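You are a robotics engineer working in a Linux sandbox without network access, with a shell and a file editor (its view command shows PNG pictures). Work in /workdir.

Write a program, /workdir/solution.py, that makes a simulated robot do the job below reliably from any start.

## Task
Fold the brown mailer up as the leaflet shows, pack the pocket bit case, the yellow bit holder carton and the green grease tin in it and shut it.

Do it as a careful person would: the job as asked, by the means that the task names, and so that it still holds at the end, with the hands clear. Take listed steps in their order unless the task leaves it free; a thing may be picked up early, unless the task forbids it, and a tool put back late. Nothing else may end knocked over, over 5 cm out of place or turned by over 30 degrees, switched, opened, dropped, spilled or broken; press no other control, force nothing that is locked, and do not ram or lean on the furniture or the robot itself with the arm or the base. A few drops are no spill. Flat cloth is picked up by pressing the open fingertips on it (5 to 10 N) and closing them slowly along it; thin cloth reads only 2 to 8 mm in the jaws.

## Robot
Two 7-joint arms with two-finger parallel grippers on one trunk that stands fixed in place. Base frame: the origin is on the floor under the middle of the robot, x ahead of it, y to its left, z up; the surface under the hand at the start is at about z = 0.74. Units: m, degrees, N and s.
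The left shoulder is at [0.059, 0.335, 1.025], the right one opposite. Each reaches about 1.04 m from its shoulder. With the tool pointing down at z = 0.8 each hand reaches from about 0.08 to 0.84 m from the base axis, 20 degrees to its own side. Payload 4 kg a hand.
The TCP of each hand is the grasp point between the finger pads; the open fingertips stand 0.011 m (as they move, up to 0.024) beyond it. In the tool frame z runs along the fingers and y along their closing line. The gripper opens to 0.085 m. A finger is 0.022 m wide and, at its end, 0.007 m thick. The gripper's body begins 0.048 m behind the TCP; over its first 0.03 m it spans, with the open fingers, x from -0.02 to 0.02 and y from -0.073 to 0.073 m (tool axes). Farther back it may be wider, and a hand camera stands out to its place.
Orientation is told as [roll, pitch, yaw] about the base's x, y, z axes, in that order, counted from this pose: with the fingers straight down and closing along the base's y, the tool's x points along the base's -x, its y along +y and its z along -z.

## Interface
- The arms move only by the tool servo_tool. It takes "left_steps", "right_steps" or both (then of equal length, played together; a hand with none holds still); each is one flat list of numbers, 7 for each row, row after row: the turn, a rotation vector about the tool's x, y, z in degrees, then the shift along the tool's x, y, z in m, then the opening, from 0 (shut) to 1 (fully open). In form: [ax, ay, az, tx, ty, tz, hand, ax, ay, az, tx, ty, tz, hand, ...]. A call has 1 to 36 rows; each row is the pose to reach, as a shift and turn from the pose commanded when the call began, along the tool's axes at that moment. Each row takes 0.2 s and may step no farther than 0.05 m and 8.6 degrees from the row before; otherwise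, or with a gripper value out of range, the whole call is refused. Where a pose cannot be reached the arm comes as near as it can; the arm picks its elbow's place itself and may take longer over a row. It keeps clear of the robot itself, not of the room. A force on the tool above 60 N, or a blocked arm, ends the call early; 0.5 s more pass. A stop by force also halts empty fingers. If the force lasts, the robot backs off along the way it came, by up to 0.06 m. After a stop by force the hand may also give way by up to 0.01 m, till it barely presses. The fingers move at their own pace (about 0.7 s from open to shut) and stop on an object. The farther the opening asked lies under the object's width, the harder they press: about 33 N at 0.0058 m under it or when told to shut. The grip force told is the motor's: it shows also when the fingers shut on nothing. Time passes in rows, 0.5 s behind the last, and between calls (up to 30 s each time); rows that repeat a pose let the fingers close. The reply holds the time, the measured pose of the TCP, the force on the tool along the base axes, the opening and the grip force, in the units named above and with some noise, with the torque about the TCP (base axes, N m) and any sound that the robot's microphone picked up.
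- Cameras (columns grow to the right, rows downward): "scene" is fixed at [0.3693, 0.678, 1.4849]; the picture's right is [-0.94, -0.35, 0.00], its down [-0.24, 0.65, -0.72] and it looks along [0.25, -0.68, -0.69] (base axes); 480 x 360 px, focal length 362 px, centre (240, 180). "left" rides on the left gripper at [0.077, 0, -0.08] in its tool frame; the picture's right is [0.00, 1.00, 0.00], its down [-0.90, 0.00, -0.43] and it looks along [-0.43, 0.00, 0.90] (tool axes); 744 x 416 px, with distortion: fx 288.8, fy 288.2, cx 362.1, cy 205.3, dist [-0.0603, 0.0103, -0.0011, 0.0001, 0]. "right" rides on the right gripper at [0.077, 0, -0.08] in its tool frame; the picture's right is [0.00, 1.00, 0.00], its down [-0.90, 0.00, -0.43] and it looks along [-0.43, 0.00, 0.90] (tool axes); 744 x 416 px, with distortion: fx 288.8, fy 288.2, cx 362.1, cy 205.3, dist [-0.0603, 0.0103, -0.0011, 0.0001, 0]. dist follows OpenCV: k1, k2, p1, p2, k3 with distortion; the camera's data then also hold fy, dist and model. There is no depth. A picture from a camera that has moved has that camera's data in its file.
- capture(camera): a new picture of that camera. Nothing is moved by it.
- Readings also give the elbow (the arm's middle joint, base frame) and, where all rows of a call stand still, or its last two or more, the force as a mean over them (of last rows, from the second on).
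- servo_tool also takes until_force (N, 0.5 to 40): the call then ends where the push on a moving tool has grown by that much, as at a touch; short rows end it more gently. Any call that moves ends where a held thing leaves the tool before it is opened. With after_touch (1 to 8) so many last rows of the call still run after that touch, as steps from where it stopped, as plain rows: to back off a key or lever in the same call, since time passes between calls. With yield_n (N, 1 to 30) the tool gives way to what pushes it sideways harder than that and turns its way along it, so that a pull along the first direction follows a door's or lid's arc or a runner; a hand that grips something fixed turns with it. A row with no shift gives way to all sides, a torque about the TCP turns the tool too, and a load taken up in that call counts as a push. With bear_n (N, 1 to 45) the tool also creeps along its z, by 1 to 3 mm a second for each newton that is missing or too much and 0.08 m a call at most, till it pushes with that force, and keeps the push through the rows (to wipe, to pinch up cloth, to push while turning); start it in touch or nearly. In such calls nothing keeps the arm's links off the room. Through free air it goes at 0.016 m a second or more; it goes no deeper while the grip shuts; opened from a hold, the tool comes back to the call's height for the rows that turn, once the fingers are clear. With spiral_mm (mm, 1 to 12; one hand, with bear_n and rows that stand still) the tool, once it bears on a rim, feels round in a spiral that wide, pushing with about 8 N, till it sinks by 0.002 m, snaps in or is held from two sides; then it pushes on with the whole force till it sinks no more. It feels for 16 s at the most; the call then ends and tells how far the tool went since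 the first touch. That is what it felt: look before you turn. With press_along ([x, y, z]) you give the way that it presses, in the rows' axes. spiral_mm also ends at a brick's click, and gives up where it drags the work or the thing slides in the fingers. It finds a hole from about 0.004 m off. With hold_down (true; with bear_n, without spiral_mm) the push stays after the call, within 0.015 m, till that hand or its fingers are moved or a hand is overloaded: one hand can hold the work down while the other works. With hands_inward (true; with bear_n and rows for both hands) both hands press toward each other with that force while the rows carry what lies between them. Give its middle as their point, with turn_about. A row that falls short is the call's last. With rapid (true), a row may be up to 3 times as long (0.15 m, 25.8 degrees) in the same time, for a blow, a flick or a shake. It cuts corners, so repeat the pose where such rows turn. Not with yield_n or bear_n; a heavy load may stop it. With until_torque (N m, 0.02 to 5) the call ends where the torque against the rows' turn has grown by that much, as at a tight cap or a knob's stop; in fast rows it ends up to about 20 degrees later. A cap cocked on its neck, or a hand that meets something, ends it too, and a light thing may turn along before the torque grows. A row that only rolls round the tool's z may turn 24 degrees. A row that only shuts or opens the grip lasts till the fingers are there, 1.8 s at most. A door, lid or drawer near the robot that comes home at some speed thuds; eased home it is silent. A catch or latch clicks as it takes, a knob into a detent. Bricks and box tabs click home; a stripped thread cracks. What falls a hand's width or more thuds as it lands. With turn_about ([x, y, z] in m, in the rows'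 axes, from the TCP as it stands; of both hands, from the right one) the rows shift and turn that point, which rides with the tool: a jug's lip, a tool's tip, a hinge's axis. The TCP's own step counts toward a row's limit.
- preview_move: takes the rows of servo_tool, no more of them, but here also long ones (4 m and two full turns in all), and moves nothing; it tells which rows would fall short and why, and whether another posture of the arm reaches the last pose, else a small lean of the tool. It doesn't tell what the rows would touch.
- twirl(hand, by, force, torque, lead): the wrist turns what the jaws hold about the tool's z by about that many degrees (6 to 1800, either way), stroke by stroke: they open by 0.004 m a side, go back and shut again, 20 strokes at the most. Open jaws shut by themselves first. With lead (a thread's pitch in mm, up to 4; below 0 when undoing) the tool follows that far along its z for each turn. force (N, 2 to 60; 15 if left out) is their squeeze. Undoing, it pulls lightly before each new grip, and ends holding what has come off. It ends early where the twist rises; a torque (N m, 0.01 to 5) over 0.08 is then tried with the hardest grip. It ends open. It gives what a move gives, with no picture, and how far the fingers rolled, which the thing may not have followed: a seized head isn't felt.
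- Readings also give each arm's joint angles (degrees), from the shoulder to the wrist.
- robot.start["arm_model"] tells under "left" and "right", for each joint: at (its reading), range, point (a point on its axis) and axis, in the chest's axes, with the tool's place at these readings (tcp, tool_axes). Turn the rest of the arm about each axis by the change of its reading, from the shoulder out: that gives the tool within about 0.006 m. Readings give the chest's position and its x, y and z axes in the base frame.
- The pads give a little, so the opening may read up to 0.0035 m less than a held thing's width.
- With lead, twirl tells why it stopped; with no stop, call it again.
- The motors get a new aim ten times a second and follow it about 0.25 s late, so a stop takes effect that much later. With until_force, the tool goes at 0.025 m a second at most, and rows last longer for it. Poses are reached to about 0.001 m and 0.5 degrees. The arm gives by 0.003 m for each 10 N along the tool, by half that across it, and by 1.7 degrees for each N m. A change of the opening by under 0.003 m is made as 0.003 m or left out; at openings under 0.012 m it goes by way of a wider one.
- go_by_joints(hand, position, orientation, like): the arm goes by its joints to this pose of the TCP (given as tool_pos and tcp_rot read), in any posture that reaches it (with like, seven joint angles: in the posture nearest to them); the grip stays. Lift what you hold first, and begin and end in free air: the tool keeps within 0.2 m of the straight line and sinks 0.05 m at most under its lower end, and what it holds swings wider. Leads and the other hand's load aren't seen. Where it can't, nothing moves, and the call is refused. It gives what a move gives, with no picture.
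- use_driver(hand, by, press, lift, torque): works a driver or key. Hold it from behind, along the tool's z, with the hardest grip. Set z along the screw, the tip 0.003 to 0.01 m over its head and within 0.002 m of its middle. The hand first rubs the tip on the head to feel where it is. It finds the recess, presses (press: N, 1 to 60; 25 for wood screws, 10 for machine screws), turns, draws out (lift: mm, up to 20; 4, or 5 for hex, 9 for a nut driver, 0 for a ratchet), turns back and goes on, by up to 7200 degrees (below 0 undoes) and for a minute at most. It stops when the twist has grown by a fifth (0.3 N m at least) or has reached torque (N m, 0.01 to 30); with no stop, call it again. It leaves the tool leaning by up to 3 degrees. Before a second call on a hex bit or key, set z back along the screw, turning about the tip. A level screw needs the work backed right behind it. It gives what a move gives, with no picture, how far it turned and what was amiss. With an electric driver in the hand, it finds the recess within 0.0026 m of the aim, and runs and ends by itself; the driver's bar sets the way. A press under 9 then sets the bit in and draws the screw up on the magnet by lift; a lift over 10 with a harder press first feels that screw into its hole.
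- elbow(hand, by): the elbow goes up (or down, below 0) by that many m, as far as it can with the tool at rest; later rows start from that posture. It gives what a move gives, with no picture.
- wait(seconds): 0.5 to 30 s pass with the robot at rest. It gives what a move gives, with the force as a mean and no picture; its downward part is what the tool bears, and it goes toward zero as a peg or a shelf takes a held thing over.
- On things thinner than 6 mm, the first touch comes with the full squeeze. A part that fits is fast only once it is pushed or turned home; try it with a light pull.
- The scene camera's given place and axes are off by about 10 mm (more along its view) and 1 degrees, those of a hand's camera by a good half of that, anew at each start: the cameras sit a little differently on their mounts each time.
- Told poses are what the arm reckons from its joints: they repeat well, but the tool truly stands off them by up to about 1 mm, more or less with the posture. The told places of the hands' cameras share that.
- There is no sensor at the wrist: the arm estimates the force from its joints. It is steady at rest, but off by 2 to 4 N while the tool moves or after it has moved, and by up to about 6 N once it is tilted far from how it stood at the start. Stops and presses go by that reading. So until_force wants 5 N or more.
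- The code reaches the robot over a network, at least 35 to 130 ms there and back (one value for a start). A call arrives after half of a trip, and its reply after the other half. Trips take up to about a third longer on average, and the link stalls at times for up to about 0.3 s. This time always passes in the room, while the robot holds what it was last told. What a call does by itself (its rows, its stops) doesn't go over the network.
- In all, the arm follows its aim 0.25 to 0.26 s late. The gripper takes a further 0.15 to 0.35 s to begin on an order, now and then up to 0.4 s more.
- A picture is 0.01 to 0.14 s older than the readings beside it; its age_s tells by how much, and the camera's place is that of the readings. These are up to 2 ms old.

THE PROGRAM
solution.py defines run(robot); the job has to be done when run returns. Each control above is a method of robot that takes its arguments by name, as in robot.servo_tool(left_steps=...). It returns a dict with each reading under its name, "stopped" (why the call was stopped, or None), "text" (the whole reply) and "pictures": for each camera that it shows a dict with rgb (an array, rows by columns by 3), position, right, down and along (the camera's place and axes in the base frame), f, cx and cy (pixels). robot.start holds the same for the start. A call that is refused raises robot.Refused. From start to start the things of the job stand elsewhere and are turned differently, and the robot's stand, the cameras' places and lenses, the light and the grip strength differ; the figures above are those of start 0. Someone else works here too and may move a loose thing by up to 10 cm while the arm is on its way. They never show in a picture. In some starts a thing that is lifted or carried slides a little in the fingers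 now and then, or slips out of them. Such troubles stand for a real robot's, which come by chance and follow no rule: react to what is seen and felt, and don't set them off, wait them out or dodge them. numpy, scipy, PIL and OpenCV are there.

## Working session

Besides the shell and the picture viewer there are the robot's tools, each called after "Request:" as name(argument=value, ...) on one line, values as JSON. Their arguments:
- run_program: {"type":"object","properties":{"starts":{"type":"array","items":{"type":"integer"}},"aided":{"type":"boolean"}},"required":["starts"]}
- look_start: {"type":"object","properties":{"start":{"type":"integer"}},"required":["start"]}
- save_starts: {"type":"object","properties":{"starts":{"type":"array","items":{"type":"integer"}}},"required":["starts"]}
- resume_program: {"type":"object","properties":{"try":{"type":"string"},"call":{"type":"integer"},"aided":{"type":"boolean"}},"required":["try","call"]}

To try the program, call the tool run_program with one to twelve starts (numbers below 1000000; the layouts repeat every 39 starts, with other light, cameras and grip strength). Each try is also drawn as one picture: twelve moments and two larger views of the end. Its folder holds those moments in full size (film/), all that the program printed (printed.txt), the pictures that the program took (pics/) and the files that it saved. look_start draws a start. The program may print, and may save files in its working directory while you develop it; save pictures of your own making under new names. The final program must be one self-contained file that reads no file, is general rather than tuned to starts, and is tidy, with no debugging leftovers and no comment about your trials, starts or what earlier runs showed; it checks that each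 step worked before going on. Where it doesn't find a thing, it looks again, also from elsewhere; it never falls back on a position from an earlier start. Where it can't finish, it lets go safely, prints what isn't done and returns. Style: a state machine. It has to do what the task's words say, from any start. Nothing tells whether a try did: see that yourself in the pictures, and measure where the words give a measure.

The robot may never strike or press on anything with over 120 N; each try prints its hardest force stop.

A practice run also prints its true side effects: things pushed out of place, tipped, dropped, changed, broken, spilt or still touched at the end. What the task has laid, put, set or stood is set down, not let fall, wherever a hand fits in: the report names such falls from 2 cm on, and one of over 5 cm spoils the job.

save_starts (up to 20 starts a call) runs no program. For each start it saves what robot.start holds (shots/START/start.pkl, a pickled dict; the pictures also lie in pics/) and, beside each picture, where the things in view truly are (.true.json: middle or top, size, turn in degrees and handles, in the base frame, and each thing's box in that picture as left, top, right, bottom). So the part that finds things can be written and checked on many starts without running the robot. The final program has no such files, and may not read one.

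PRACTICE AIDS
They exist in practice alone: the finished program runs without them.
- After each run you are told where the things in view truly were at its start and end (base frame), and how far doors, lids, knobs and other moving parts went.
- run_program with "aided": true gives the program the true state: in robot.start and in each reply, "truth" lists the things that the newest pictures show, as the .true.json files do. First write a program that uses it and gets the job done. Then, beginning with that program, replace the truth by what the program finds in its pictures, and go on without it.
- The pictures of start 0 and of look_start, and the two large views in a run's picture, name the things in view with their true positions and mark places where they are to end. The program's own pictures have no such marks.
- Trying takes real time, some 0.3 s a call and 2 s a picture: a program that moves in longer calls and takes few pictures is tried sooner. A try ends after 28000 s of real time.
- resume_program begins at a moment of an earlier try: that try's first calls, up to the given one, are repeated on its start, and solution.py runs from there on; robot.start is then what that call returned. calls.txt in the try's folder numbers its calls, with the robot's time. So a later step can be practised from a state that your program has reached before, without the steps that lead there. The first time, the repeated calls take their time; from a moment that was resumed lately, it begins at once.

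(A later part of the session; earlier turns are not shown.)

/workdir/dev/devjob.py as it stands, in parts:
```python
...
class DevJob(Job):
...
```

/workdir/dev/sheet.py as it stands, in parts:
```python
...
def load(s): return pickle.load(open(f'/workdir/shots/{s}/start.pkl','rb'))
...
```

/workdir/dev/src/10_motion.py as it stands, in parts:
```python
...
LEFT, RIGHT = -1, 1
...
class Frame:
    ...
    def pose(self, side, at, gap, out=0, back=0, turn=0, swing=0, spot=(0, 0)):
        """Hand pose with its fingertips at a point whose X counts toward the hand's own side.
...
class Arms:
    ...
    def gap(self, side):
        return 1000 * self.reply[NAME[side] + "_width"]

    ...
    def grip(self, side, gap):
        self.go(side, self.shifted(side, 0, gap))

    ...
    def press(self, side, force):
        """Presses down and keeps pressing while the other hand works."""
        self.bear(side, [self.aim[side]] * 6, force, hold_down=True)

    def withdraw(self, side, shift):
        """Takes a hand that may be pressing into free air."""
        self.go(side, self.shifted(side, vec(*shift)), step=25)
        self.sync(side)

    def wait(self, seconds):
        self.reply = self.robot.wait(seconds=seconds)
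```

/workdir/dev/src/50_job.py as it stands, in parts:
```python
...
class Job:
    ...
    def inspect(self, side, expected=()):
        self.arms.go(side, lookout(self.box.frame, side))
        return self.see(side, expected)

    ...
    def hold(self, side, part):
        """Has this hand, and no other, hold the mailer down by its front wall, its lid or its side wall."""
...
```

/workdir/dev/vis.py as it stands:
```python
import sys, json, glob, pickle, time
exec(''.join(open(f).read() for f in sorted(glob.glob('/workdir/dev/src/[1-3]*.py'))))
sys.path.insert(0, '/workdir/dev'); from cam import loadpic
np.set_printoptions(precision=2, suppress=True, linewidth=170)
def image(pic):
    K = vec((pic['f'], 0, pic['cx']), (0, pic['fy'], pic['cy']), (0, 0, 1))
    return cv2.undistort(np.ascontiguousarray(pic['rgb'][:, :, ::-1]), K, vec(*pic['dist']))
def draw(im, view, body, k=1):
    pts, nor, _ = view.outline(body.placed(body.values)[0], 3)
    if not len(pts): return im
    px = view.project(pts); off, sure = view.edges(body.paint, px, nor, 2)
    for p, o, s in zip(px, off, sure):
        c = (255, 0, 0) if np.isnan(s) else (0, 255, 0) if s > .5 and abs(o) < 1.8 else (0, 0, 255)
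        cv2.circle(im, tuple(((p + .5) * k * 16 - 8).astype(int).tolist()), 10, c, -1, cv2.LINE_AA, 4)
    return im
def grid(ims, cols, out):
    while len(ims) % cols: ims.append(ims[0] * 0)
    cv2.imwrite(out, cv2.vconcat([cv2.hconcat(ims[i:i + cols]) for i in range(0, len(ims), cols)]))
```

```bash
cd /workdir; cat dev/src/30_vision.py; cat dev/devjob.py; cat dev/mk.sh; cat dev/res.py; cat dev/x4.py; cat dev/calls.py
```

```text
FOUND = 0.5


def sample(image, pixels):
    pixels = pixels.astype(np.float32)
    flat = pixels.reshape(-1, pixels.shape[-2], 2)
    return cv2.remap(image, flat[..., 0], flat[..., 1], cv2.INTER_LINEAR).reshape(pixels.shape[:-1])


def ramp(values, low, high):
    return np.clip((values - low) / (high - low), 0, 1).astype(np.float32)


def filled(paint):
    """The paint with the labels and print inside its patches painted over."""
    patches, _ = cv2.findContours(cv2.dilate((paint > 0.5).astype(np.uint8), np.ones((3, 3))), cv2.RETR_EXTERNAL, cv2.CHAIN_APPROX_SIMPLE)
    inside = np.zeros_like(paint)
    for patch in patches:
        cv2.fillConvexPoly(inside, cv2.convexHull(patch), 1)
    return np.maximum(paint, cv2.erode(inside, np.ones((7, 7))))


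class Camera:
    """What is learnt about a hand camera: the error of its mount and how the table's green looks in it."""

    def __init__(self):
        self.mount, self.green = np.zeros(6), None

    def balance(self, red, blue, light):
        """Takes the colour cast out of the log ratios of red and blue to green."""
        if self.green is None:
            table = (light > 50) & (np.abs(red - np.percentile(red[light > 50], 8)) < 0.04)
            self.green = np.median(red[table]), np.median(blue[table])
        table = (light > 50) & (np.abs(red - self.green[0]) < 0.05) & (np.abs(blue - self.green[1]) < 0.07)
        green = (np.median(red[table]), np.median(blue[table])) if table.mean() > 0.08 else self.green
        return red - green[0] - 0.14, blue - green[1] - 0.14


class View:
    """A picture without its lens distortion, sorted by colour. Colours are told against the table's green."""

    def __init__(self, picture, camera):
        self.mount = camera.mount
        self.told = 1000 * vec(*picture["position"]), vec(picture["right"], picture["down"], picture["along"])
        self.focal, self.centre = vec(picture["f"], picture["fy"]), vec(picture["cx"], picture["cy"])
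        lens = vec((self.focal[0], 0, self.centre[0]), (0, self.focal[1], self.centre[1]), (0, 0, 1))
        rgb = cv2.undistort(np.asarray(picture["rgb"], np.float32), lens, vec(*picture["dist"]))
        logs = np.log(cv2.GaussianBlur(rgb, (0, 0), 0.8) + 4)
        light = np.exp(logs[..., 1])
        red, blue = camera.balance(logs[..., 0] - logs[..., 1], logs[..., 2] - logs[..., 1], light)
        dark = (light < 48) & (np.abs(red) < 0.1) & (np.abs(blue + 0.05) < 0.15)
        dark = cv2.morphologyEx(dark.astype(np.uint8), cv2.MORPH_OPEN, np.ones((5, 5)))
        self.clear = 1 - cv2.dilate(dark, np.ones((9, 9))).astype(np.float32)
        self.table = ramp(red, -0.04, -0.1) * ramp(red, -0.25, -0.2) * ramp(np.abs(blue + 0.14), 0.14, 0.08) * self.clear
        purple, yellow = ramp(np.minimum(red, blue + 0.12), 0.03, 0.2), ramp(red - blue, 0.7, 1.1) * (red < 0.36)
        self.paints = {"card": ramp(red - blue, 0.08, 0.42) * (red - blue < 1.0) * (blue < 0), "purple": filled(purple),
                       "green": filled(ramp(red, -0.17, -0.28) * (blue < 0)), "yellow": filled(np.maximum(yellow, purple))}
        self.marks = dict(self.paints, yellow=yellow)
        self.settle()

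    def settle(self):
        """Takes the camera's place from the told one and the error of its mount."""
        position, axes = self.told
        self.position = position + self.mount[:3] @ axes
        self.axes = Rotation.from_rotvec(self.mount[3:], degrees=True).as_matrix().T @ axes

    def project(self, points):
        ahead = (points - self.position) @ self.axes.T
        return np.clip(ahead[..., :2] / np.maximum(ahead[..., 2:], 10) * self.focal + self.centre, -2000, 2000)

    def on_level(self, pixel, height):
        ray = np.r_[(pixel - self.centre) / self.focal, 1] @ self.axes
        return self.position + ray * (TABLE + height - self.position[2]) / min(ray[2], -0.05)

    def cover(self, parts):
        """The pixels that these parts cover, and each part's rim as (corners, pixels)."""
        mask, rims = np.zeros(self.clear.shape, np.uint8), []
        for corners in parts:
            pixels = self.project(corners)
            hull = cv2.convexHull(pixels.astype(np.float32), returnPoints=False)[:, 0]
            cv2.fillConvexPoly(mask, (16 * pixels[hull]).astype(np.int32), 1, shift=4)
            rims.append((corners[hull], pixels[hull]))
        return mask, rims

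    def outline(self, parts, spacing):
        """Points along the outline of these parts in the picture, their outward normals and their parts."""
        mask, rims = self.cover(parts)
        start, side = (np.concatenate(each) for each in zip(*[(corners, np.roll(corners, -1, 0) - corners) for corners, _ in rims]))
        run = np.concatenate([np.roll(pixels, -1, 0) - pixels for _, pixels in rims])
        owner = np.concatenate([[index] * len(pixels) for index, (_, pixels) in enumerate(rims)])
        length = np.linalg.norm(run, axis=1) + 1e-9
        ends = np.cumsum(length)
        along = np.arange(spacing / 2, ends[-1], spacing)
        edge = np.searchsorted(ends, along)
        points = start[edge] + side[edge] * (1 - (ends[edge] - along) / length[edge])[:, None]
        normals = run[edge, ::-1] * (1, -1) / length[edge, None]
        beyond = self.project(points)[None] + normals * vec(2, 4)[:, None, None]
        free = (sample((1 - mask).astype(np.float32), beyond) > 0.5).all(0) if len(points) else np.zeros(0, bool)
        return points[free], normals[free], owner[edge][free]

    def edges(self, paint, pixels, normals, reach):
        """How far out from these pixels the paint ends, and how sure that is (nan where hidden)."""
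        steps = np.arange(-reach - 3, reach + 3.1, 0.5)
        line = pixels[:, None] + normals[:, None] * steps[:, None]
        drop = cv2.filter2D(sample(self.paints[paint], line), -1, vec([2, 3, 3, 2, 0, -2, -3, -3, -2]) / 10)
        best = 6 + np.argmax((drop * (1 - 0.3 * (steps / (reach + 3)) ** 2))[:, 6:-6], axis=1)
        rows = np.arange(len(pixels))
        before, peak, after = (drop[rows, best + k] for k in (-1, 0, 1))
        offset = steps[best] + 0.25 * np.clip((after - before) / np.maximum(2 * peak - before - after, 1e-3), -1, 1)
        clear = sample(self.clear, line) > 0.5
        sure = ramp(peak, 0.2, 0.5) * clear[rows, best]
        return offset, np.where(clear[:, len(steps) // 2] | (sure > 0), sure, np.nan)


def search(body, view, span, turn):
    """Moves the body over the table, within a span and a turn, to where its outline matches best."""
    step = np.clip(body.size / 30, 3, 7)
    line = np.arange(-round(span / step), round(span / step) + 1) * step
    shifts = np.stack(np.meshgrid(line, line, 0), -1).reshape(-1, 1, 3)
    paint = cv2.GaussianBlur(view.paints[body.paint], (0, 0), step / 3)
    best, count = (-1, body.values), int(np.radians(turn) * body.size / step / 2)
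    for yaw in np.linspace(-turn, turn, 2 * count + 1) * (count > 0):
        values = body.values + yaw * np.eye(len(body.keys))[3]
        points, normals, _ = view.outline(body.placed(values)[0], 1.6 * step)
        if len(points) > 8:
            pixels, across = view.project(points + shifts), normals * step * 0.6
            scores = (sample(paint, pixels - across) - sample(paint, pixels + across)).sum(1) / (len(points) + 5)
            values[:3] += shifts[scores.argmax(), 0]
            best = max(best, (scores.max(), values), key=lambda each: each[0])
    body.values = best[1]


def scan(body, view, hinge, angles):
    """Sets a hinge to the angle that explains the picture best; a tie keeps the present angle."""
    paint = view.paints[body.paint]
    gain, now, scores = (2 * paint - 1) * np.maximum(view.clear, paint), body[hinge], []
    for angle in (now, *angles):
        body[hinge] = angle
        mask, _ = view.cover(body.parts())
        scores.append((float(gain[mask > 0].sum()) - 3 * abs(angle - now), angle))
    body[hinge] = max(scores)[1]


def refine(body, views, spreads, reaches=(9, 6, 4, 3, 2), mounts=()):
    """Fits the values named in spreads, and these camera mounts, to the body's outline.

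    Tells which share of the outline in sight then lies on an edge of the body's paint."""
    unknowns = [body.values, *mounts]
    spread = np.r_[[spreads.get(key, 1e-3) for key in body.keys], ([8] * 3 + [1] * 3) * len(mounts)]
    prior = np.r_[body.values, np.zeros(6 * len(mounts))]
    for reach in reaches:
        matrix, pull = np.diag(spread ** -2.0), (prior - np.concatenate(unknowns)) / spread ** 2
        parts, shifts, turns = body.placed(body.values)
        matches = []
        for view in views:
            points, normals, owners = view.outline(parts, 3)
            if not len(points):
                continue
            offset, sure = view.edges(body.paint, view.project(points), normals, reach)
            matches.extend(((sure > 0.5) & (np.abs(offset) < 1.8))[~np.isnan(sure)])
            ahead = (points - view.position) @ view.axes.T
            slope = normals * view.focal / ahead[:, 2:]
            slope = np.c_[slope, -(slope * ahead[:, :2]).sum(1) / ahead[:, 2]]
            way = slope @ view.axes
            rates = [(way @ shifts.T + np.cross(points, way) @ turns.T) * body.moved_by[owners]]
            rates += [-np.c_[slope, np.radians(np.cross(ahead, slope))] * (mount is view.mount) for mount in mounts]
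            rates, weight = np.hstack(rates), 0.3 * np.nan_to_num(sure) / (1 + (2.5 * offset / reach) ** 2) ** 2
            matrix += rates.T @ (rates * weight[:, None])
            pull += rates.T @ (weight * offset)
        change = np.split(np.linalg.solve(matrix, pull), len(body.values) + 6 * np.arange(len(mounts)))
        for unknown, part in zip(unknowns, change):
            unknown += part
        for view in views:
            view.settle()
    return sum(matches) / (len(matches) + 5)


def spot(body, view, turn):
    """Looks for a body on the green table at every patch of its colour; tells how well the best one fits."""
    marks = cv2.morphologyEx((view.marks[body.paint] > 0.6).astype(np.uint8), cv2.MORPH_CLOSE, np.ones((5, 5)))
    _, _, stats, centres = cv2.connectedComponentsWithStats(marks)
    ring = (body.size + 12) * vec(*[(cos(angle), sin(angle), 0) for angle in range(0, 360, 10)])
    start, best = body.values.copy(), (0, body.values)
    for patch in [index for index in 1 + np.argsort(-stats[1:, 4]) if stats[index, 4] > 25][:12]:
        point = view.on_level(centres[patch], start[2] + body.corners[0][:, 2].max())
        area = stats[patch, 4] * (np.linalg.norm(point - view.position) / view.focal[0]) ** 2
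        around = sample(np.maximum(view.table, view.paints["card"]), view.project(point + ring)).mean()
        if area > 0.12 * body.size ** 2 and around > (0.3 if isinstance(body, Item) else 0.1):
            body.values = np.r_[point[:2], start[2:]]
            search(body, view, 0.4 * body.size, turn)
            fit = refine(body, [view], {"x": 20, "y": 20, "z": 2, "yaw": 10})
            best = max(best, (fit, body.values), key=lambda each: each[0])
    body.values = best[1] if best[0] > FOUND else start
    body["z"] = start[2]
    return best[0]


class Table:
    """A map of the places where bare table has been seen."""
    CELL = 2

    def __init__(self):
        self.cells = np.stack(np.meshgrid(np.arange(200, 1000, self.CELL), np.arange(-650, 650, self.CELL), TABLE), -1)[:, :, 0]
        self.bare = np.zeros(self.cells.shape[:2], np.uint8)

    def add(self, view):
        seen = sample(view.table, view.project(self.cells)) * ((self.cells - view.position) @ view.axes[2] > 50)
        self.bare |= cv2.morphologyEx((seen > 0.5).astype(np.uint8), cv2.MORPH_OPEN, np.ones((5, 5)))

    def front_edge(self):
        rows = (np.abs(self.cells[:, 0, 1]) < 300) & self.bare.any(1)
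        return np.percentile(self.cells[0, self.bare[rows].argmax(1), 0], 30) - self.CELL / 2

    def covered(self, parts):
        mask = np.zeros_like(self.bare)
        for corners in parts:
            cv2.fillConvexPoly(mask, cv2.convexHull(np.int32((corners - self.cells[0, 0])[:, :2] / self.CELL + 0.5)), 1)
        return mask

    def distance(self, mask):
        return self.CELL * cv2.distanceTransform((mask == 0).astype(np.uint8), cv2.DIST_L2, 5)


import pickle, time, traceback, sys
SHORT = {'front wall': 'front', 'back wall': 'back', 'lid': 'lid', 'tuck flap': 'tuck'}
for _s, _n in NAME.items():
    SHORT.update({f'{_n} {a}': (b, _s) for a, b in (('front ear', 'front ear'), ('back ear', 'back ear'), ('outer wall', 'outer'), ('wall top', 'top'), ('inner wall', 'inner'), ('lid wing', 'wing'))})
def short(k): return k[0].upper() if isinstance(k, str) else NAME[k[1]][0] + ''.join(w[0] for w in k[0].split())
EDGES = [(589, 17, 450), (518, -30, 400), (545, 2, 400), (600, 86, 450), (613, 48, 400), (537, 25, 400), (540, 36, 400), (528, -25, 400), (487, 11, 400), (596, 27, 450), (559, 102, 450), (566, -179, 400), (591, 38, 450), (550, 40, 450), (552, -58, 450), (477, -59, 350), (507, -52, 400), (561, -5, 450), (565, -1, 400), (612, 33, 450), (522, 84, 400), (560, -155, 400), (541, -7, 400), (567, -32, 400), (568, 92, 450), (436, 14, 300), (500, 30, 400), (382, -81, 300), (601, 41, 450), (500, -129, 400), (564, -47, 400), (616, 98, 450), (519, 31, 400), (539, 1, 400), (572, -107, 400), (584, 40, 400), (531, 46, 400), (566, -29, 450), (582, 8, 450)]
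def things(reply):
    t = reply.get('truth', [])
    if isinstance(t, dict): t = t.get('things', t)
    return {x['name']: x for x in t}
class Tap:
    """Wraps the robot: counts calls, keeps truth, logs."""
    def __init__(s, robot):
        s.r, s.start, s.Refused, s.known, s.fresh, s.calls, s.n = robot, robot.start, robot.Refused, things(robot.start), {}, [], 0
    total = 0
    def __getattr__(s, name):
        def call(**k):
            rep = getattr(s.r, name)(**k); s.total += 1; s.fresh = things(rep); s.known.update(s.fresh)
            if name == 'capture': s.pic = rep['pictures'][k['camera']]
            else:
                s.n += 1; fr = sys._getframe(1); where = []
                while fr:
                    if isinstance(fr.f_locals.get('self'), Job): where.append(f'{fr.f_code.co_name}:{fr.f_lineno}')
                    fr = fr.f_back
                s.calls.append(dict(n=s.n, where=where[::-1], hands=[h for h in ('left', 'right') if h + '_steps' in k], known=dict(s.known), fresh=list(s.fresh), reply={a: b for a, b in rep.items() if a not in ('pictures', 'truth')}))
            return rep
        return call
class DevJob(Job):
    TRUTH = True
    def __init__(self, robot):
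        super().__init__(Tap(robot)); self.looks = []; self.out = open('log.txt', 'w')
    def say(self, *a): print(*a, file=self.out, flush=True)
    def look(self, side):
        snap = self.snapshot(); v = super().look(side); t = self.robot
        self.looks.append(dict(side=side, n=t.n, pic={k: x for k, x in t.pic.items() if k != 'rgb'}, png=cv2.imencode('.png', np.ascontiguousarray(t.pic['rgb'][:, :, ::-1]))[1], known=dict(t.known), fresh=list(t.fresh), by=sys._getframe(1).f_code.co_name,
                               state=self.state.__name__, box=self.box.values.copy(), items=[i.values.copy() for i in self.items], slack=dict(self.slack), mount=self.cameras[side].mount.copy(), green=self.cameras[side].green, snap=snap))
        return v
    def true_box(self):
        k, b = self.robot.known, mailer(); m = k['brown mailer']; b.values[:] = self.box.values
        b['x'], b['y'], b['yaw'] = 1000 * m['centre'][0], 1000 * m['centre'][1], (m['yaw'] + 270) % 360 - 270
        for n, key in SHORT.items():
            if 'brown mailer ' + n in k: b[key] = k['brown mailer ' + n]['now']
        return b
    def see(self, side, expected=()):
        ok = True
        try: super().see(side, expected)
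        except Trouble:
            ok = False
            if not self.TRUTH: raise
        finally:
            self.looks[-1].update(expected=dict(expected), seen=self.box.values.copy())
            if self.robot.known:
                t = self.true_box(); e = self.box.values - t.values
                self.say(f"#{len(self.looks) - 1} n{self.robot.n} {self.state.__name__} {NAME[side][0]} {'' if ok else 'LOST'} at {t['x']:.0f} {t['y']:.0f} {t['yaw']:.0f} err {e[0]:.1f} {e[1]:.1f} {e[3]:.1f} |", *[f'{short(k)}{t[k]:.0f}{d:+.0f}' for k, d in zip(t.keys[6:], e[6:]) if k in dict(expected) or abs(d) > 4])
        if self.TRUTH: self.box.values[:] = t.values
        return self.box.frame
    def item_error(self, item, tag):
        m = self.robot.known.get(item.name)
        if not m: return
        c = item.values[:3] + (0, 0, TABLE + item.height / 2) - 1000 * vec(*m['centre'])
        self.say(f"#{len(self.looks) - 1} n{self.robot.n} {tag} {item.paint} at {(1000 * vec(*m['centre']) - (0, 0, TABLE)).round()} tilt {m['tilt']} err {c.round(1)} {0 if item.round else (item['yaw'] - m['yaw'] + 90) % 180 - 90:.1f} pitch {item['pitch']:.1f} {'' if item.name in self.robot.fresh else 'stale'}")
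    def find(self, body, views):
        super().find(body, views)
        if body is not self.box: self.item_error(body, 'find')
    def measure(self, item, side, spreads):
        r = super().measure(item, side, spreads); self.item_error(item, f'measure {r}')
        return r or self.TRUTH
    def calibrate(self, views):
        super().calibrate(views); self.say('mounts', *[c.mount.round(1) for c in self.cameras.values()])
        if self.robot.known: self.say('calib err', (self.box.values - self.true_box().values)[[0, 1, 3]].round(1))
    def snapshot(self):
        return dict(n=self.robot.n, total=self.robot.total, state=self.state.__name__, box=self.box.values.tolist(), items=[i.values.tolist() for i in self.items], edge=float(self.edge or 0), holds=dict(self.holds), locked=list(self.locked), packed=len(self.packed), slack=dict(self.slack),
                    cams={s: (c.mount.tolist(), tuple(map(float, c.green or ()))) for s, c in self.cameras.items()}, aim={s: (a[0].tolist(), a[1].tolist(), float(a[2])) for s, a in self.arms.aim.items()})
    def restore(self, d):
        self.box.values[:] = d['box']; self.edge, self.holds, self.locked, self.slack = d['edge'], d['holds'], d['locked'], d['slack']; self.packed = self.items[:d['packed']]
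        for i, v in zip(self.items, d['items']): i.values[:] = v
        for s, (m, g) in d['cams'].items(): self.cameras[s].mount[:] = m; self.cameras[s].green = g
        self.arms.aim = {s: (vec(*a[0]), vec(*a[1]), a[2]) for s, a in d['aim'].items()}; self.robot.n = d['n']; self.robot.total = d['total']
        return getattr(self, d['state'])
RESUME, STOP = None, None
def run(robot):
    job = DevJob(robot); job.state = job.restore(RESUME) if RESUME else job.survey; snaps = []; t0 = time.process_time()
    try:
        while job.state and job.state.__name__ != STOP:
            snaps.append(job.snapshot()); job.say('==', job.state.__name__, 'n', job.robot.n, 't', job.arms.reply['t'], 'edge', job.edge)
            job.state = job.state()
        print('DONE')
    except Exception as e:
        tb = traceback.extract_tb(e.__traceback__)
        print('FAIL', job.state.__name__, 'n', job.robot.n, repr(e)[:300], [f'{f.name}:{f.lineno}' for f in tb[1:]])
    finally:
        if job.state: snaps.append(job.snapshot())
        pickle.dump(dict(looks=job.looks, calls=job.robot.calls, snaps=snaps), open('log.pkl', 'wb')); print('cpu', round(time.process_time() - t0))
#!/bin/bash
# usage: dev/mk.sh [extra python lines]   (development build)
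cd /workdir; cat dev/src/[1-5]*.py dev/devjob.py > solution.py; for l in "$@"; do echo "$l" >> solution.py; done; python3 -m py_compile solution.py && wc -l solution.py
import sys,pickle,glob,subprocess,os
run=glob.glob(f'/workdir/runs/{int(sys.argv[1]):03d}_*')[0]; L=pickle.load(open(run+'/log.pkl','rb')); w=sys.argv[2]
d=L['looks'][int(w)]['snap'] if w.isdigit() else [s for s in L['snaps'] if s['state']==w][0]
d.setdefault('total',d['n']+sum(l['n']<=d['n'] for l in L['looks']))
subprocess.run(['/workdir/dev/mk.sh','RESUME = '+repr(d),*sys.argv[3:]]); print(os.path.basename(run),'call',d['total'],d['state'],d['holds'])
def experiment(self):
    arms, side = self.arms, RIGHT
    self.hold(-side, "lid"); box = self.inspect(side)
    def finger(x, z, gap=22, out=46): return box.pose(side, (x + DX, -14, z + DZ * (z > 10)), gap, out=out, spot=(0, -gap / 2))
    def astride(z, gap): return box.pose(side, (94.9 + DX, -14, z), gap)
    arms.go(side, box.pose(side, (290, -14, 90), 0, out=30), finger(240, 30, 0), finger(235, 8, 0), finger(205, 8, 0))
    for p in PATH1: arms.go(side, finger(*p), step=10)
    for p in PATH2: arms.go(side, finger(*p), step=3)
    arms.wait(2)
    arms.go(side, finger(80, 21, 21, 0), step=4)
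    arms.go(side, *[finger(100.5 - gap, 21, gap, 0) for gap in (19, 17, 15, 13)], *[astride(21, 0)] * 6)
    for _ in range(6):
        if arms.gap(side) > 10.5: arms.wait(0.5)
    arms.grip(side, 30)
    arms.go(side, astride(75, 30), *[astride(75, 0)] * 4, astride(64, 0))
    arms.press(side, 18); arms.withdraw(side, (0, 0, 30))
DevJob.lock_side_walls = experiment
PATH1 = [(190, 20, 0, 56), (172, 32, 0, 62), (152, 47, 0, 62), (130, 61, 10, 55), (108, 68, 22, 46)]
PATH2 = [(99, 71, 24, 46), (92.6, 71.6, 24, 42), (84.4, 67.4, 24, 30), (79.3, 59.4, 24, 16), (78.4, 50.1, 23, 4), (80, 41, 21, 0)]
import sys,pickle,glob,numpy as np
sys.path.insert(0,'/workdir/dev')
exec(open('/workdir/dev/vis.py').read())
exec(open('/workdir/dev/devjob.py').read().split('EDGES')[0])
run=glob.glob(f'/workdir/runs/{int(sys.argv[1]):03d}_*')[0]; L=pickle.load(open(run+'/log.pkl','rb'))
lo,hi=int(sys.argv[2]),int(sys.argv[3]); mode=sys.argv[4] if len(sys.argv)>4 else ''
last={}
for c in L['calls']:
    r=c['reply']; k=c['known']; m=k.get('brown mailer'); f=Frame(m['centre'][0]*1000,m['centre'][1]*1000,m['yaw']) if m else Frame(0,0,0)
    ang={short(v):round(k['brown mailer '+n]['now']) for n,v in SHORT.items() if 'brown mailer '+n in k}
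    ch=' '.join(f'{a}{v}' for a,v in ang.items() if abs(v-last.get(a,0))>1); last.update({a:v for a,v in ang.items() if abs(v-last.get(a,0))>1})
    if not lo<=c['n']<=hi: continue
    s=f"{c['n']} t{r['t']:.0f} {[w for w in c['where']][-1]} "
    for h in c['hands']:
        R=rot('xyz',r[h+'_tcp_rot'])@DOWN; g=min(85,1000*r[h+'_width']); tip=f.local(1000*vec(*r[h+'_tool_pos'])+R[:,2]*tip_depth(g))
        s+=f"{h[0]}{tip.round().astype(int).tolist()} g{g:.1f} F{(vec(*r[h+'_force'])@f.axes).round().astype(int).tolist()} "
        if 'j' in mode: s+=f"q{np.round(r[h+'_joint angles']).astype(int).tolist()} e{r[h+'_elbow'][2]:.2f} "
    if m: s+=f"m {f.x:.0f} {f.y:.0f} {f.yaw:.0f} t{m['tilt']} {ch}"
    for l in r['text'].split('\n'):
        if 'heard' in l or 'reach' in l or 'stopped' in l: s+=' !'+l[:110]
    print(s.replace(', ',' '))
```

View /workdir/start0/pics/000_scene.png

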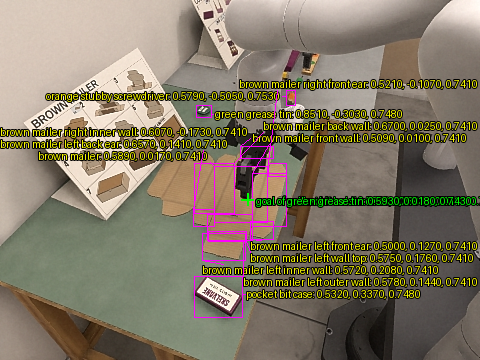

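```bash
cd /workdir; python3 dev/calls.py 37 172 230; echo; python3 dev/calls.py 38 172 230
```

```text
172 t414 experiment:1151 r[92 -14 60] g0.0 F[3 -5 19] m 545 -10 -91 t0 rfe89 rt56 ri64
173 t415 experiment:1151 r[93 -14 79] g0.0 F[2 -1 0] m 545 -10 -91 t0 rfe85 ri55
```

```bash
cd /workdir; cat runs/030_start22/printed.txt | tail -40; cat runs/032_start22/printed.txt | tail -60; cat runs/038_start3/calls.txt | tail -40
```

```text
drag 3.0 11.0 -90.0
drag 0.0 2.0 -91.0
[0] seesaw t=20 r tip [  1 -102 -19] g85 F[1 2 3] m=[ 0 -5 12] 0 21 | 
[1] hold t=29 r tip [-10 -3  5] g85 F[ 7 -0 29] m=[ 2 -8 1] -1 0 | B=13 LID=9
[2] 102 t=32 l tip [-58 31 178] g0 F[-1 0 -4] m=[0 0 1] 0 0 | B=94 LID=10
[3] 32 t=36 l tip [-58 212 80] g0 F[-0 -1 -5] m=[0 0 1] 0 0 | B=42
[4] slid t=41 m=[-4 50 1] 1 0 | B=39
edge 80.0
[5] 146 t=52 l tip [-58 -87 115] g0 F[-1 -1 -1] m=[0 0 2] 0 0 | B~39 LID=12
[6] 62 t=66 l tip [-57 150 149] g0 F[-1 -2 -5] m=[0 0 2] 0 0 | B=79
[7] 167 t=87 l tip [-65 -21 20] g0 F[ -3 -12 25] m=[-1 2 1] -1 0 | F=149 B=78 lfe=-31 rfe=-31
[8] 75 t=102 l tip [-65 -75 39] g0 F[-1 -2 -1] m=[-1 2 1] -1 0 | F=94 B=78 lfe=-38 rfe=-38
[9] walls done t=108 r tip [42 49 93] g85 F[1 0 1] m=[-4 22 1] 0 0 | F=94 B=76 lfe~-38 rfe=-38
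[10] gripped t=115 r tip [ 33 -51 21] g3 F[ 1 3 13] m=[-2 1 2] 1 0 | F=89 B=76 lfe=-38 rfe=-38
[11] 150 t=124 l tip [-69 24 19] g0 F[-1 -0 -2] m=[2 1 2] -1 0 | F=89 B=76 lfe=-38 lbe=138 rfe=-38
[12] 150 t=138 l tip [-69 -23 18] g0 F[ 1 1 -3] m=[-0 1 2] 1 0 | F=88 B=72 lfe=150 lbe=76 rfe=-38
[13] gripped t=157 l tip [-35 -52 20] g3 F[-3 -1 11] m=[ 1 -1 2] 0 0 | F=89 B=72 lfe=85 lbe=76 rfe=-38
[14] 150 t=164 r tip [71 23 18] g0 F[ 2 -0 1] m=[-0 1 2] 0 0 | F=89 B=74 lfe=85 lbe=76 rfe=-38 rbe=141
[15] 150 t=178 r tip [ 70 -22 18] g0 F[3 4 2] m=[-0 1 1] 0 0 | F=89 B=73 lfe=85 lbe=76 rfe=148 rbe=79
[16] up t=193 r tip [146 -25 72] g85 F[ 5 3 -0] m=[-2 1 1] 0 0 | F=89 B=73 lfe=85 lbe=76 rfe=84 rbe=79 ro=8 rt=9 ri=45
[17] let go t=194 r tip [198 -25 101] g85 F[ 2 1 -1] m=[-0 1 2] 0 0 | F=89 B=73 lfe=85 lbe=76 rfe=84 rbe=79 ri=24
[18] gripped t=206 r tip [ 34 -51 20] g3 F[4 1 9] m=[-1 1 2] 0 0 | F=89 B=73 lfe=85 lbe=76 rfe=84 rbe=79 ri=23
[19] up t=216 l tip [-147 -23  75] g87 F[-3 -0 1] m=[3 0 2] 0 0 | F=89 B=73 lfe=85 lbe=76 rfe=84 rbe=79 lt=9 li=60 ri~23
[20] let go t=218 l tip [-198 -24 101] g85 F[-2 0 -3] m=[0 0 2] 0 0 | F=89 B=73 lfe=85 lbe=76 rfe=84 rbe=79 li=27 ri~23
[21] lid gripped t=223 l tip [-75 79 103] g3 F[-0 -1 -3] m=[0 0 2] 0 0 | F=89 B=75 lfe=85 lbe=76 rfe=84 rbe=79 li~27 ri~23
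[22] 91 t=225 l tip [-75 50 106] g3 F[ 1 -2 -1] m=[0 0 2] 0 0 | F=89 B=90 lfe=85 lbe=76 rfe=84 rbe=79 li~27 ri~23
[23] lid held t=227 l tip [-75 50 106] g3 F[ 1 -1 7] m=[0 0 1] 0 0 | F=89 B=90 LID=2 lfe=85 lbe=76 rfe=84 rbe=79 li~27 ri~23
[24] upright t=236 r tip [112 -14 69] g22 F[ 7 -1 4] m=[-1 -0 1] 0 0 | F~89 B~89 LID=3 lfe=85 lbe=76 rfe=88 rbe=88 li~27 ro=74 rt=11 ri=47
[25] roll t=237 r tip [ 99 -14 70] g22 F[4 2 1] m=[-1 -0 1] 0 0 | F~89 B~89 LID=3 lfe=85 lbe=76 rfe=89 rbe=89 li~27 ro=85 rt=9 ri=43
[26] roll t=239 r tip [ 93 -14 65] g22 F[5 2 6] m=[-1 -0 1] 0 0 | F~89 B~89 LID=2 lfe=85 lbe=76 rfe=90 rbe=90 li~27 ro=90 rt=18 ri=51
[27] roll t=240 r tip [ 88 -14 59] g22 F[3 2 4] m=[-1 -0 1] 0 0 | F=88 B~89 LID=2 lfe~85 lbe=76 rfe=90 rbe=90 li~27 ro=90 rt=47 ri=52
[28] roll t=242 r tip [ 89 -14 51] g22 F[0 1 4] m=[-1 -0 1] 0 0 | F=88 B~89 LID=2 lfe~85 lbe=76 rfe=89 rbe=89 li~27 ro=90 rt=74 ri=51
[29] roll t=244 r tip [ 90 -13 42] g20 F[1 3 3] m=[-1 -0 1] 0 0 | F=88 B~89 LID=2 lfe~85 lbe=76 rfe=89 rbe=89 li~27 ro=89 rt=95 ri=52
[30] roll t=246 r tip [ 90 -14 28] g20 F[-1 1 4] m=[-1 -0 1] 0 0 | F=88 B=89 LID=2 lfe~85 lbe=76 rfe=89 rbe=89 li~27 ro=89 rt=94 ri=68
[31] pinch t=247 r tip [ 93 -14 28] g17 F[-1 1 7] m=[1 0 1] 0 0 | F=88 B=89 LID=2 lfe~85 lbe=76 rfe=89 rbe=89 li~27 ro=89 rt=84 ri=83
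[32] rolled t=250 r tip [ 94 -14 97] g30 F[ 0 1 -0] m=[0 0 2] 0 0 | F~88 B~89 LID=2 lfe=85 lbe=76 rfe=89 rbe=90 li~27 ro=90 rt=78 ri=101
[0] roll t=240 r tip [ 90 -13 44] g22 F[2 2 3] m=[-1 -0 1] 0 0 | F=88 B~89 LID=2 lfe~85 lbe=76 rfe=89 rbe=89 ro=88 rt=92 ri=48
[1] roll t=245 r tip [ 89 -14 23] g22 F[-1 1 5] m=[-1 -0 1] 0 0 | F=88 B=89 LID=2 lfe~85 lbe=76 rfe=89 rbe=89 ro=89 rt=98 ri=62
[2] pinch t=248 r tip [ 95 -13 23] g9 F[-0 1 6] m=[-1 -0 1] 0 0 | F=88 B~89 LID=2 lfe~85 lbe=76 rfe=90 rbe=90 ro=90 rt=71 ri=109
[3] pinch t=248 r tip [ 95 -13 23] g9 F[-0 1 6] m=[-1 -0 1] 0 0 | F=88 B~89 LID=2 lfe~85 lbe=76 rfe=90 rbe=90 ro=90 rt=71 ri=109
[4] over t=253 r tip [ 95 -13 64] g0 F[2 0 2] m=[0 0 2] 0 0 | F=88 B~89 LID=2 lfe~85 lbe=76 rfe=89 rbe=90 ro=90 rt=78 ri=101
   SOUND ['heard: click']
[5] pressed t=254 r tip [ 93 -13 60] g0 F[ 3 -4 18] m=[0 0 1] 0 0 | F=88 B~89 LID=2 lfe~85 lbe=76 rfe=90 rbe=90 ro=90 rt=92 ri=88
[6] side held t=261 r tip [95 -5 30] g10 F[ 4 -3 9] m=[-1 -0 1] 0 0 | F=89 B~89 LID=2 lfe~85 lbe=76 rfe=90 rbe=90 ro=90 rt=92 ri=88
[7] roll t=276 l tip [-89 -15 39] g22 F[0 0 2] m=[1 1 1] 0 0 | F~89 B~90 lfe=89 lbe=89 rfe=90 rbe=90 lo=89 lt=82 li=67 ro=90 rt=93 ri=88
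[8] roll t=280 l tip [-88 -15 19] g22 F[ 2 -0 6] m=[1 1 1] 0 0 | F~89 B~90 lfe=89 lbe=89 rfe=90 rbe=90 lo=89 lt=94 li=68 ro=90 rt=93 ri=88
[9] pinch t=284 l tip [-95 -15 19] g9 F[ 0 -0 8] m=[1 1 1] 0 0 | F~89 B~90 lfe=90 lbe=90 rfe=90 rbe=90 lo=90 lt=70 li=110 ro=90 rt=93 ri=88
[10] pinch t=284 l tip [-95 -15 19] g9 F[ 0 -0 8] m=[1 1 1] 0 0 | F~89 B~90 lfe=90 lbe=90 rfe=90 rbe=90 lo=90 lt=70 li=110 ro=90 rt=93 ri=88
   SOUND ['heard: click']
[11] over t=289 l tip [-95 -15 61] g0 F[-1 -3 5] m=[-1 -0 1] 0 0 | F~89 B~90 lfe=90 lbe=90 rfe=90 rbe=89 lo=90 lt=82 li=98 ro=90 rt=93 ri=87
[12] pressed t=291 l tip [-94 -15 60] g0 F[-2 -6 18] m=[-1 -0 1] 0 0 | F~89 B~90 lfe=90 lbe=90 rfe=90 rbe=89 lo=90 lt=93 li=86 ro=90 rt=93 ri=87
[13] side held t=299 l tip [-95 -4 30] g10 F[-2 -4 10] m=[1 0 1] 0 0 | F~89 B~90 lfe=90 lbe=90 rfe=89 rbe=89 lo=90 lt=94 li=87 ro=90 rt=94 ri=87
[14] tuck held t=309 r tip [ 53 53 187] g3 F[ 4 1 -1] m=[1 0 2] 0 0 | F=89 B=89 lfe=89 lbe=89 rfe~89 rbe~89 lo=90 lt=94 li=87 ro~90 rt~93 ri~87
   ENDED ['right'] stopped in row 20 (right hand): the arm was blocked (upper arm on something outside); the commanded pose is now the measured one
[15] fail t=314 r tip [ 56 31 153] g3 F[-2 0 -1] m=[ 7 -2 4] 0 1 | F=89 B~89 LID=-2 T=113 lfe=89 lbe=89 rfe~89 rbe~89 lo=90 lt=94 li=86 ro~90 rt=93 ri~87
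172 341.6 s capture
173 342.5 s servo_tool
174 342.6 s capture
175 345.9 s servo_tool
176 347.4 s servo_tool
177 349.7 s servo_tool
178 351.6 s servo_tool
179 353.0 s servo_tool
180 354.8 s servo_tool
181 356.4 s servo_tool
182 357.2 s servo_tool
183 357.4 s capture
184 360.3 s servo_tool
185 361.4 s servo_tool
186 362.5 s servo_tool
187 363.7 s servo_tool
188 364.9 s servo_tool
189 366.7 s servo_tool
190 367.9 s servo_tool
191 369.1 s servo_tool
192 370.6 s servo_tool
193 372.6 s servo_tool
194 374.3 s servo_tool
195 375.5 s servo_tool
196 378.1 s wait
197 379.8 s servo_tool
198 381.9 s servo_tool
199 383.0 s servo_tool
200 395.2 s servo_tool
201 396.3 s wait
202 397.4 s wait
203 398.6 s wait
204 399.7 s wait
205 400.9 s wait
206 402.0 s wait
207 408.5 s servo_tool
208 409.5 s servo_tool
209 412.1 s servo_tool
210 413.9 s servo_tool
211 415.0 s servo_tool
```

```bash
cd /workdir; python3 dev/calls.py 37 120 171; echo; python3 dev/calls.py 38 100 171
```

```text
120 t309 lift_flaps:909 r[170 -24 48] g85.0 F[12 0 4] m 543 -5 -91 t0 rt14 ri18
121 t312 lift_flaps:910 r[147 -24 72] g85.0 F[3 2 1] m 543 -6 -91 t0 ro8 rt9 ri46
122 t313 lift_flaps:911 r[199 -24 100] g85.0 F[2 1 -1] m 543 -7 -91 t0 ro0 rt1 ri24
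123 t315 inspect:615 r[217 -42 184] g40.2 F[1 2 -1] m 543 -7 -91 t0 
124 t316 release:660 l[-34 -55 15] g40.2 F[2 -2 -3] m 543 -7 -91 t0 
125 t319 release:661 l[-97 -56 105] g40.2 F[-1 -2 -1] m 543 -7 -91 t0 
126 t320 release:662 l[-214 -49 185] g40.2 F[2 -2 -2] m 543 -7 -91 t0 
127 t322 inspect:615 r[215 -42 185] g40.2 F[2 2 -1] m 543 -7 -91 t0 
128 t324 hold:651 r[34 -51 21] g40.2 F[0 1 -2] m 543 -7 -91 t0 
129 t326 hold:652 r[34 -52 20] g3.1 F[0 1 -1] m 544 -7 -91 t0 
130 t328 hold:654 r[34 -52 20] g2.7 F[1 0 11] m 544 -7 -91 t0 
131 t329 inspect:615 l[-214 -50 185] g40.2 F[1 -3 -3] m 544 -7 -91 t0 
132 t332 lift_flaps:908 l[-186 -24 18] g85.0 F[2 -2 -1] m 544 -7 -91 t0 
133 t336 lift_flaps:909 l[-169 -23 49] g85.0 F[-7 -2 2] m 544 -9 -91 t0 lt14 li18
134 t338 lift_flaps:910 l[-149 -23 75] g85.0 F[-2 -1 2] m 544 -9 -91 t0 lt9 li61
135 t339 lift_flaps:911 l[-201 -25 102] g85.0 F[0 -1 -1] m 545 -9 -91 t0 lt0 li27
136 t342 inspect:615 l[-216 -49 186] g40.6 F[2 -2 -1] m 545 -8 -91 t0 
137 t342 inspect:615 l[-215 -49 186] g40.6 F[1 -3 0] m 545 -8 -91 t0 
138 t346 hold:645 l[-76 82 103] g70.6 F[1 -3 1] m 545 -8 -91 t0 
139 t348 hold:646 l[-76 82 102] g2.7 F[-2 -2 1] m 545 -8 -91 t0 
140 t350 hold:647 l[-76 49 107] g3.1 F[-3 1 2] m 545 -8 -91 t0 B91
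141 t352 hold:654 l[-76 49 107] g3.1 F[-3 0 8] m 545 -8 -91 t0 
142 t353 release:660 r[34 -54 16] g40.2 F[1 2 -1] m 545 -9 -91 t0 
143 t355 release:661 r[96 -56 106] g40.2 F[1 0 0] m 545 -9 -91 t0 
144 t357 release:662 r[214 -40 185] g40.2 F[0 1 1] m 545 -9 -91 t0 
145 t359 inspect:615 r[215 -40 185] g40.2 F[0 1 1] m 545 -9 -91 t0 
146 t362 lock_side_walls:930 r[205 -13 8] g0.0 F[1 0 0] m 545 -9 -91 t0 ro3 ri26
147 t365 lock_side_walls:931 r[113 -14 69] g21.8 F[2 1 2] m 545 -9 -91 t0 rfe88 rbe88 ro74 rt11 ri49
148 t369 lock_side_walls:932 r[90 -14 43] g22.2 F[1 -1 2] m 545 -9 -91 t0 ro89 rt15 ri126
149 t372 lock_side_walls:933 m 545 -9 -91 t0 
150 t375 lock_side_walls:935 r[90 -13 22] g19.9 F[-2 0 2] m 544 -10 -91 t0 rfe90 rbe90 rt29 ri132
151 t378 lock_side_walls:936 r[95 -13 21] g10.5 F[3 -1 0] m 544 -11 -91 t0 rt52 ri124
152 t379 lock_side_walls:940 r[93 -13 22] g30.4 F[-1 -1 0] m 544 -11 -91 t0 rt39 ri120
153 t382 lock_side_walls:941 r[92 -13 64] g0.0 F[0 0 0] m 544 -12 -91 t0 rfe85 rbe85 ro38 rt32 ri91
154 t383 lock_side_walls:942 r[92 -13 64] g0.0 F[0 0 -1] m 544 -12 -91 t0 rt30 !stopped in row 1 (right hand): the held thing left the tool; the commanded pose is now the measured one
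155 t385 lock_side_walls:942 r[91 -13 60] g0.0 F[3 -5 17] m 544 -12 -91 t0 rfe88 ri96
156 t386 lock_side_walls:943 r[93 -12 80] g0.0 F[1 -2 -1] m 544 -12 -91 t0 rfe85 ro40 rt24 ri78
157 t387 lock_side_walls:944 r[125 -44 121] g0.0 F[1 0 -1] m 544 -12 -91 t0 
158 t389 inspect:615 r[213 -41 186] g41.0 F[1 -1 -1] m 544 -11 -91 t0 

137 t342 inspect:615 l[-215 -49 186] g40.6 F[1 -3 0] m 545 -8 -91 t0 F89 B73 lfe84 lbe82 rfe84 rbe81 ri24
138 t346 hold:645 l[-76 82 103] g70.6 F[1 -3 0] m 545 -8 -91 t0 
139 t347 hold:646 l[-76 82 103] g2.7 F[1 -3 -1] m 545 -8 -91 t0 
140 t350 hold:647 l[-76 50 108] g2.7 F[-2 -3 -1] m 545 -8 -91 t0 B90
141 t352 hold:654 l[-76 50 108] g2.7 F[-4 -3 8] m 545 -8 -91 t0 
142 t353 release:660 r[34 -54 16] g40.2 F[1 2 -1] m 545 -8 -91 t0 
143 t355 release:661 r[98 -56 107] g40.2 F[1 0 0] m 545 -8 -91 t0 
144 t356 release:662 r[216 -41 184] g40.2 F[0 1 0] m 545 -8 -91 t0 li27
145 t357 inspect:615 r[216 -41 184] g40.2 F[0 1 0] m 545 -8 -91 t0 
146 t360 experiment:1141 r[204 -14 7] g0.0 F[1 1 0] m 545 -8 -91 t0 ro3 rt2 ri26
147 t361 experiment:1142 r[189 -14 19] g0.0 F[1 2 0] m 545 -9 -91 t0 ro8 rt4 ri32
148 t362 experiment:1142 r[173 -14 32] g0.0 F[3 3 -1] m 545 -8 -91 t0 ro14 rt10 ri45
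149 t364 experiment:1142 r[153 -14 47] g0.0 F[3 1 1] m 545 -8 -91 t0 L2 ro26 rt15 ri64
150 t365 experiment:1142 r[136 -14 59] g10.9 F[7 1 6] m 545 -8 -91 t0 rbe85 ro45 ri69
151 t367 experiment:1142 r[116 -13 62] g21.1 F[3 1 4] m 545 -8 -91 t0 rfe87 rbe87 ro65 rt13 ri75
152 t368 experiment:1143 r[108 -13 64] g24.6 F[2 1 4] m 545 -8 -91 t0 ro73 rt11 ri71
153 t369 experiment:1143 r[101 -13 66] g24.2 F[1 2 4] m 545 -8 -91 t0 ro79 ri69
154 t371 experiment:1143 r[94 -13 64] g24.2 F[-1 3 5] m 545 -8 -91 t0 rfe89 rbe89 ro86 ri75
155 t373 experiment:1143 r[89 -13 58] g26.1 F[1 1 6] m 545 -8 -91 t0 ro90 ri94
156 t374 experiment:1143 r[90 -13 55] g26.5 F[5 -2 11] m 545 -8 -91 t0 rt19 ri104
157 t376 experiment:1143 r[91 -13 46] g25.0 F[4 0 11] m 545 -8 -91 t0 rt92 ri55
158 t378 experiment:1144 m 545 -8 -91 t0 rt95
159 t380 experiment:1145 r[89 -13 39] g30.4 F[0 -1 2] m 545 -8 -91 t0 ro88 rt86 ri63 !stopped in row 3 (right hand): the held thing left the tool; the commanded pose is now the measured one
160 t382 experiment:1145 r[88 -13 29] g34.7 F[1 0 1] m 545 -8 -91 t0 rt91 ri66 !stopped in row 5 (right hand): the held thing left the tool; the commanded pose is now the measured one
161 t383 experiment:1145 r[88 -13 28] g35.1 F[-1 0 10] m 545 -8 -91 t0 rt98 ri60
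162 t395 experiment:1146 r[87 -13 27] g35.1 F[-5 0 8] m 545 -10 -91 t0 ri62
163 t396 experiment:1148 m 545 -10 -91 t0 
164 t397 experiment:1148 m 545 -10 -91 t0 
165 t399 experiment:1148 m 545 -10 -91 t0 
166 t400 experiment:1148 m 545 -10 -91 t0 
167 t401 experiment:1148 m 545 -10 -91 t0 
168 t402 experiment:1148 m 545 -10 -91 t0 
169 t408 experiment:1149 r[87 -13 28] g34.7 F[0 0 0] m 545 -10 -91 t0 rt88 ri69
170 t410 experiment:1150 r[93 -13 70] g35.1 F[0 0 -2] m 545 -10 -91 t0 rfe85 rbe86 ro52 rt58 ri55 !stopped in row 2 (right hand): the held thing left the tool; the commanded pose is now the measured one
171 t412 experiment:1150 r[93 -14 64] g0.0 F[1 0 -1] m 545 -10 -91 t0 
```

```bash
cd /workdir
cat > dev/x5.py <<'E'
def experiment(self):
    arms = self.arms
    for side in SIDES:
        self.hold(-side, "side" if self.locked else "lid"); box = self.inspect(side)
        def finger(x, z, gap=0, out=46): return box.pose(side, (x + DX, -14, z + DZ * (z > 10)), gap, out=out, spot=(0, -gap / 2))
        def astride(z, gap): return box.pose(side, (94.9 + DX, -14, z), gap)
        def go(path, step):
            if FINE:
                for p in path: arms.go(side, finger(*p), step=step)
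            else: arms.go(side, *[finger(*p) for p in path], step=step)
        arms.go(side, box.pose(side, (290, -14, 90), 0, out=30), finger(240, 30), finger(235, 8), finger(205, 8))
        go(LIFT, 10); go(CREASE, 3); arms.wait(4); go(BACK, 10); go(ROLL, 5)
        arms.go(side, *[astride(24, 0)] * 6)
        for _ in range(6):
            if arms.gap(side) > 10.5: arms.wait(0.5)
        arms.grip(side, 30)
        arms.go(side, astride(75, 30), *[astride(75, 0)] * 4, astride(64, 0))
        arms.press(side, 18); arms.withdraw(side, (0, 0, 30))
        arms.go(side, box.pose(side, (130, -45, 120), 0, out=15))
        self.locked.append(side)
DevJob.lock_side_walls = experiment
SIDES, FINE, DX, DZ = (RIGHT, LEFT), True, 0, 0
LIFT = [(197, 25), (184, 46), (164, 62), (140, 70), (112, 71)]
CREASE = [(99, 71), (92, 71, 0, 42), (86, 67, 0, 28), (81, 60, 0, 12), (77, 52, 0, 0)]
BACK = [(80, 66, 0, 12), (90, 88, 20, 35)]
ROLL = [(74, 80, 40, 40), (64, 64, 44, 35), (64, 46, 39, 22), (72, 32, 29, 8), (81, 24, 20, 0), (86, 24, 14.5, 0)]
E
python3 - <<'E'
import pickle
L=pickle.load(open('/workdir/runs/038_start3/log.pkl','rb'))
for i,l in enumerate(L['looks']): print(i,l['n'],l['side'],l['snap']['total'],l['snap']['holds'])
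E
python3 dev/res.py 38 1 "$(cat dev/x5.py)"
```

```text
0 137 -1 173 {1: 'front'}
1 145 1 182 {-1: 'lid'}
1161 solution.py
038_start3 call 182 experiment {-1: 'lid'}
```

```bash
cd /workdir; sed -i 's/^DevJob.lock_side_walls = experiment/DevJob.lock_side_walls = DevJob.experiment = experiment/' dev/x5.py; python3 dev/res.py 38 1 "$(cat dev/x5.py)"
```

```text
1161 solution.py
038_start3 call 182 experiment {-1: 'lid'}
```

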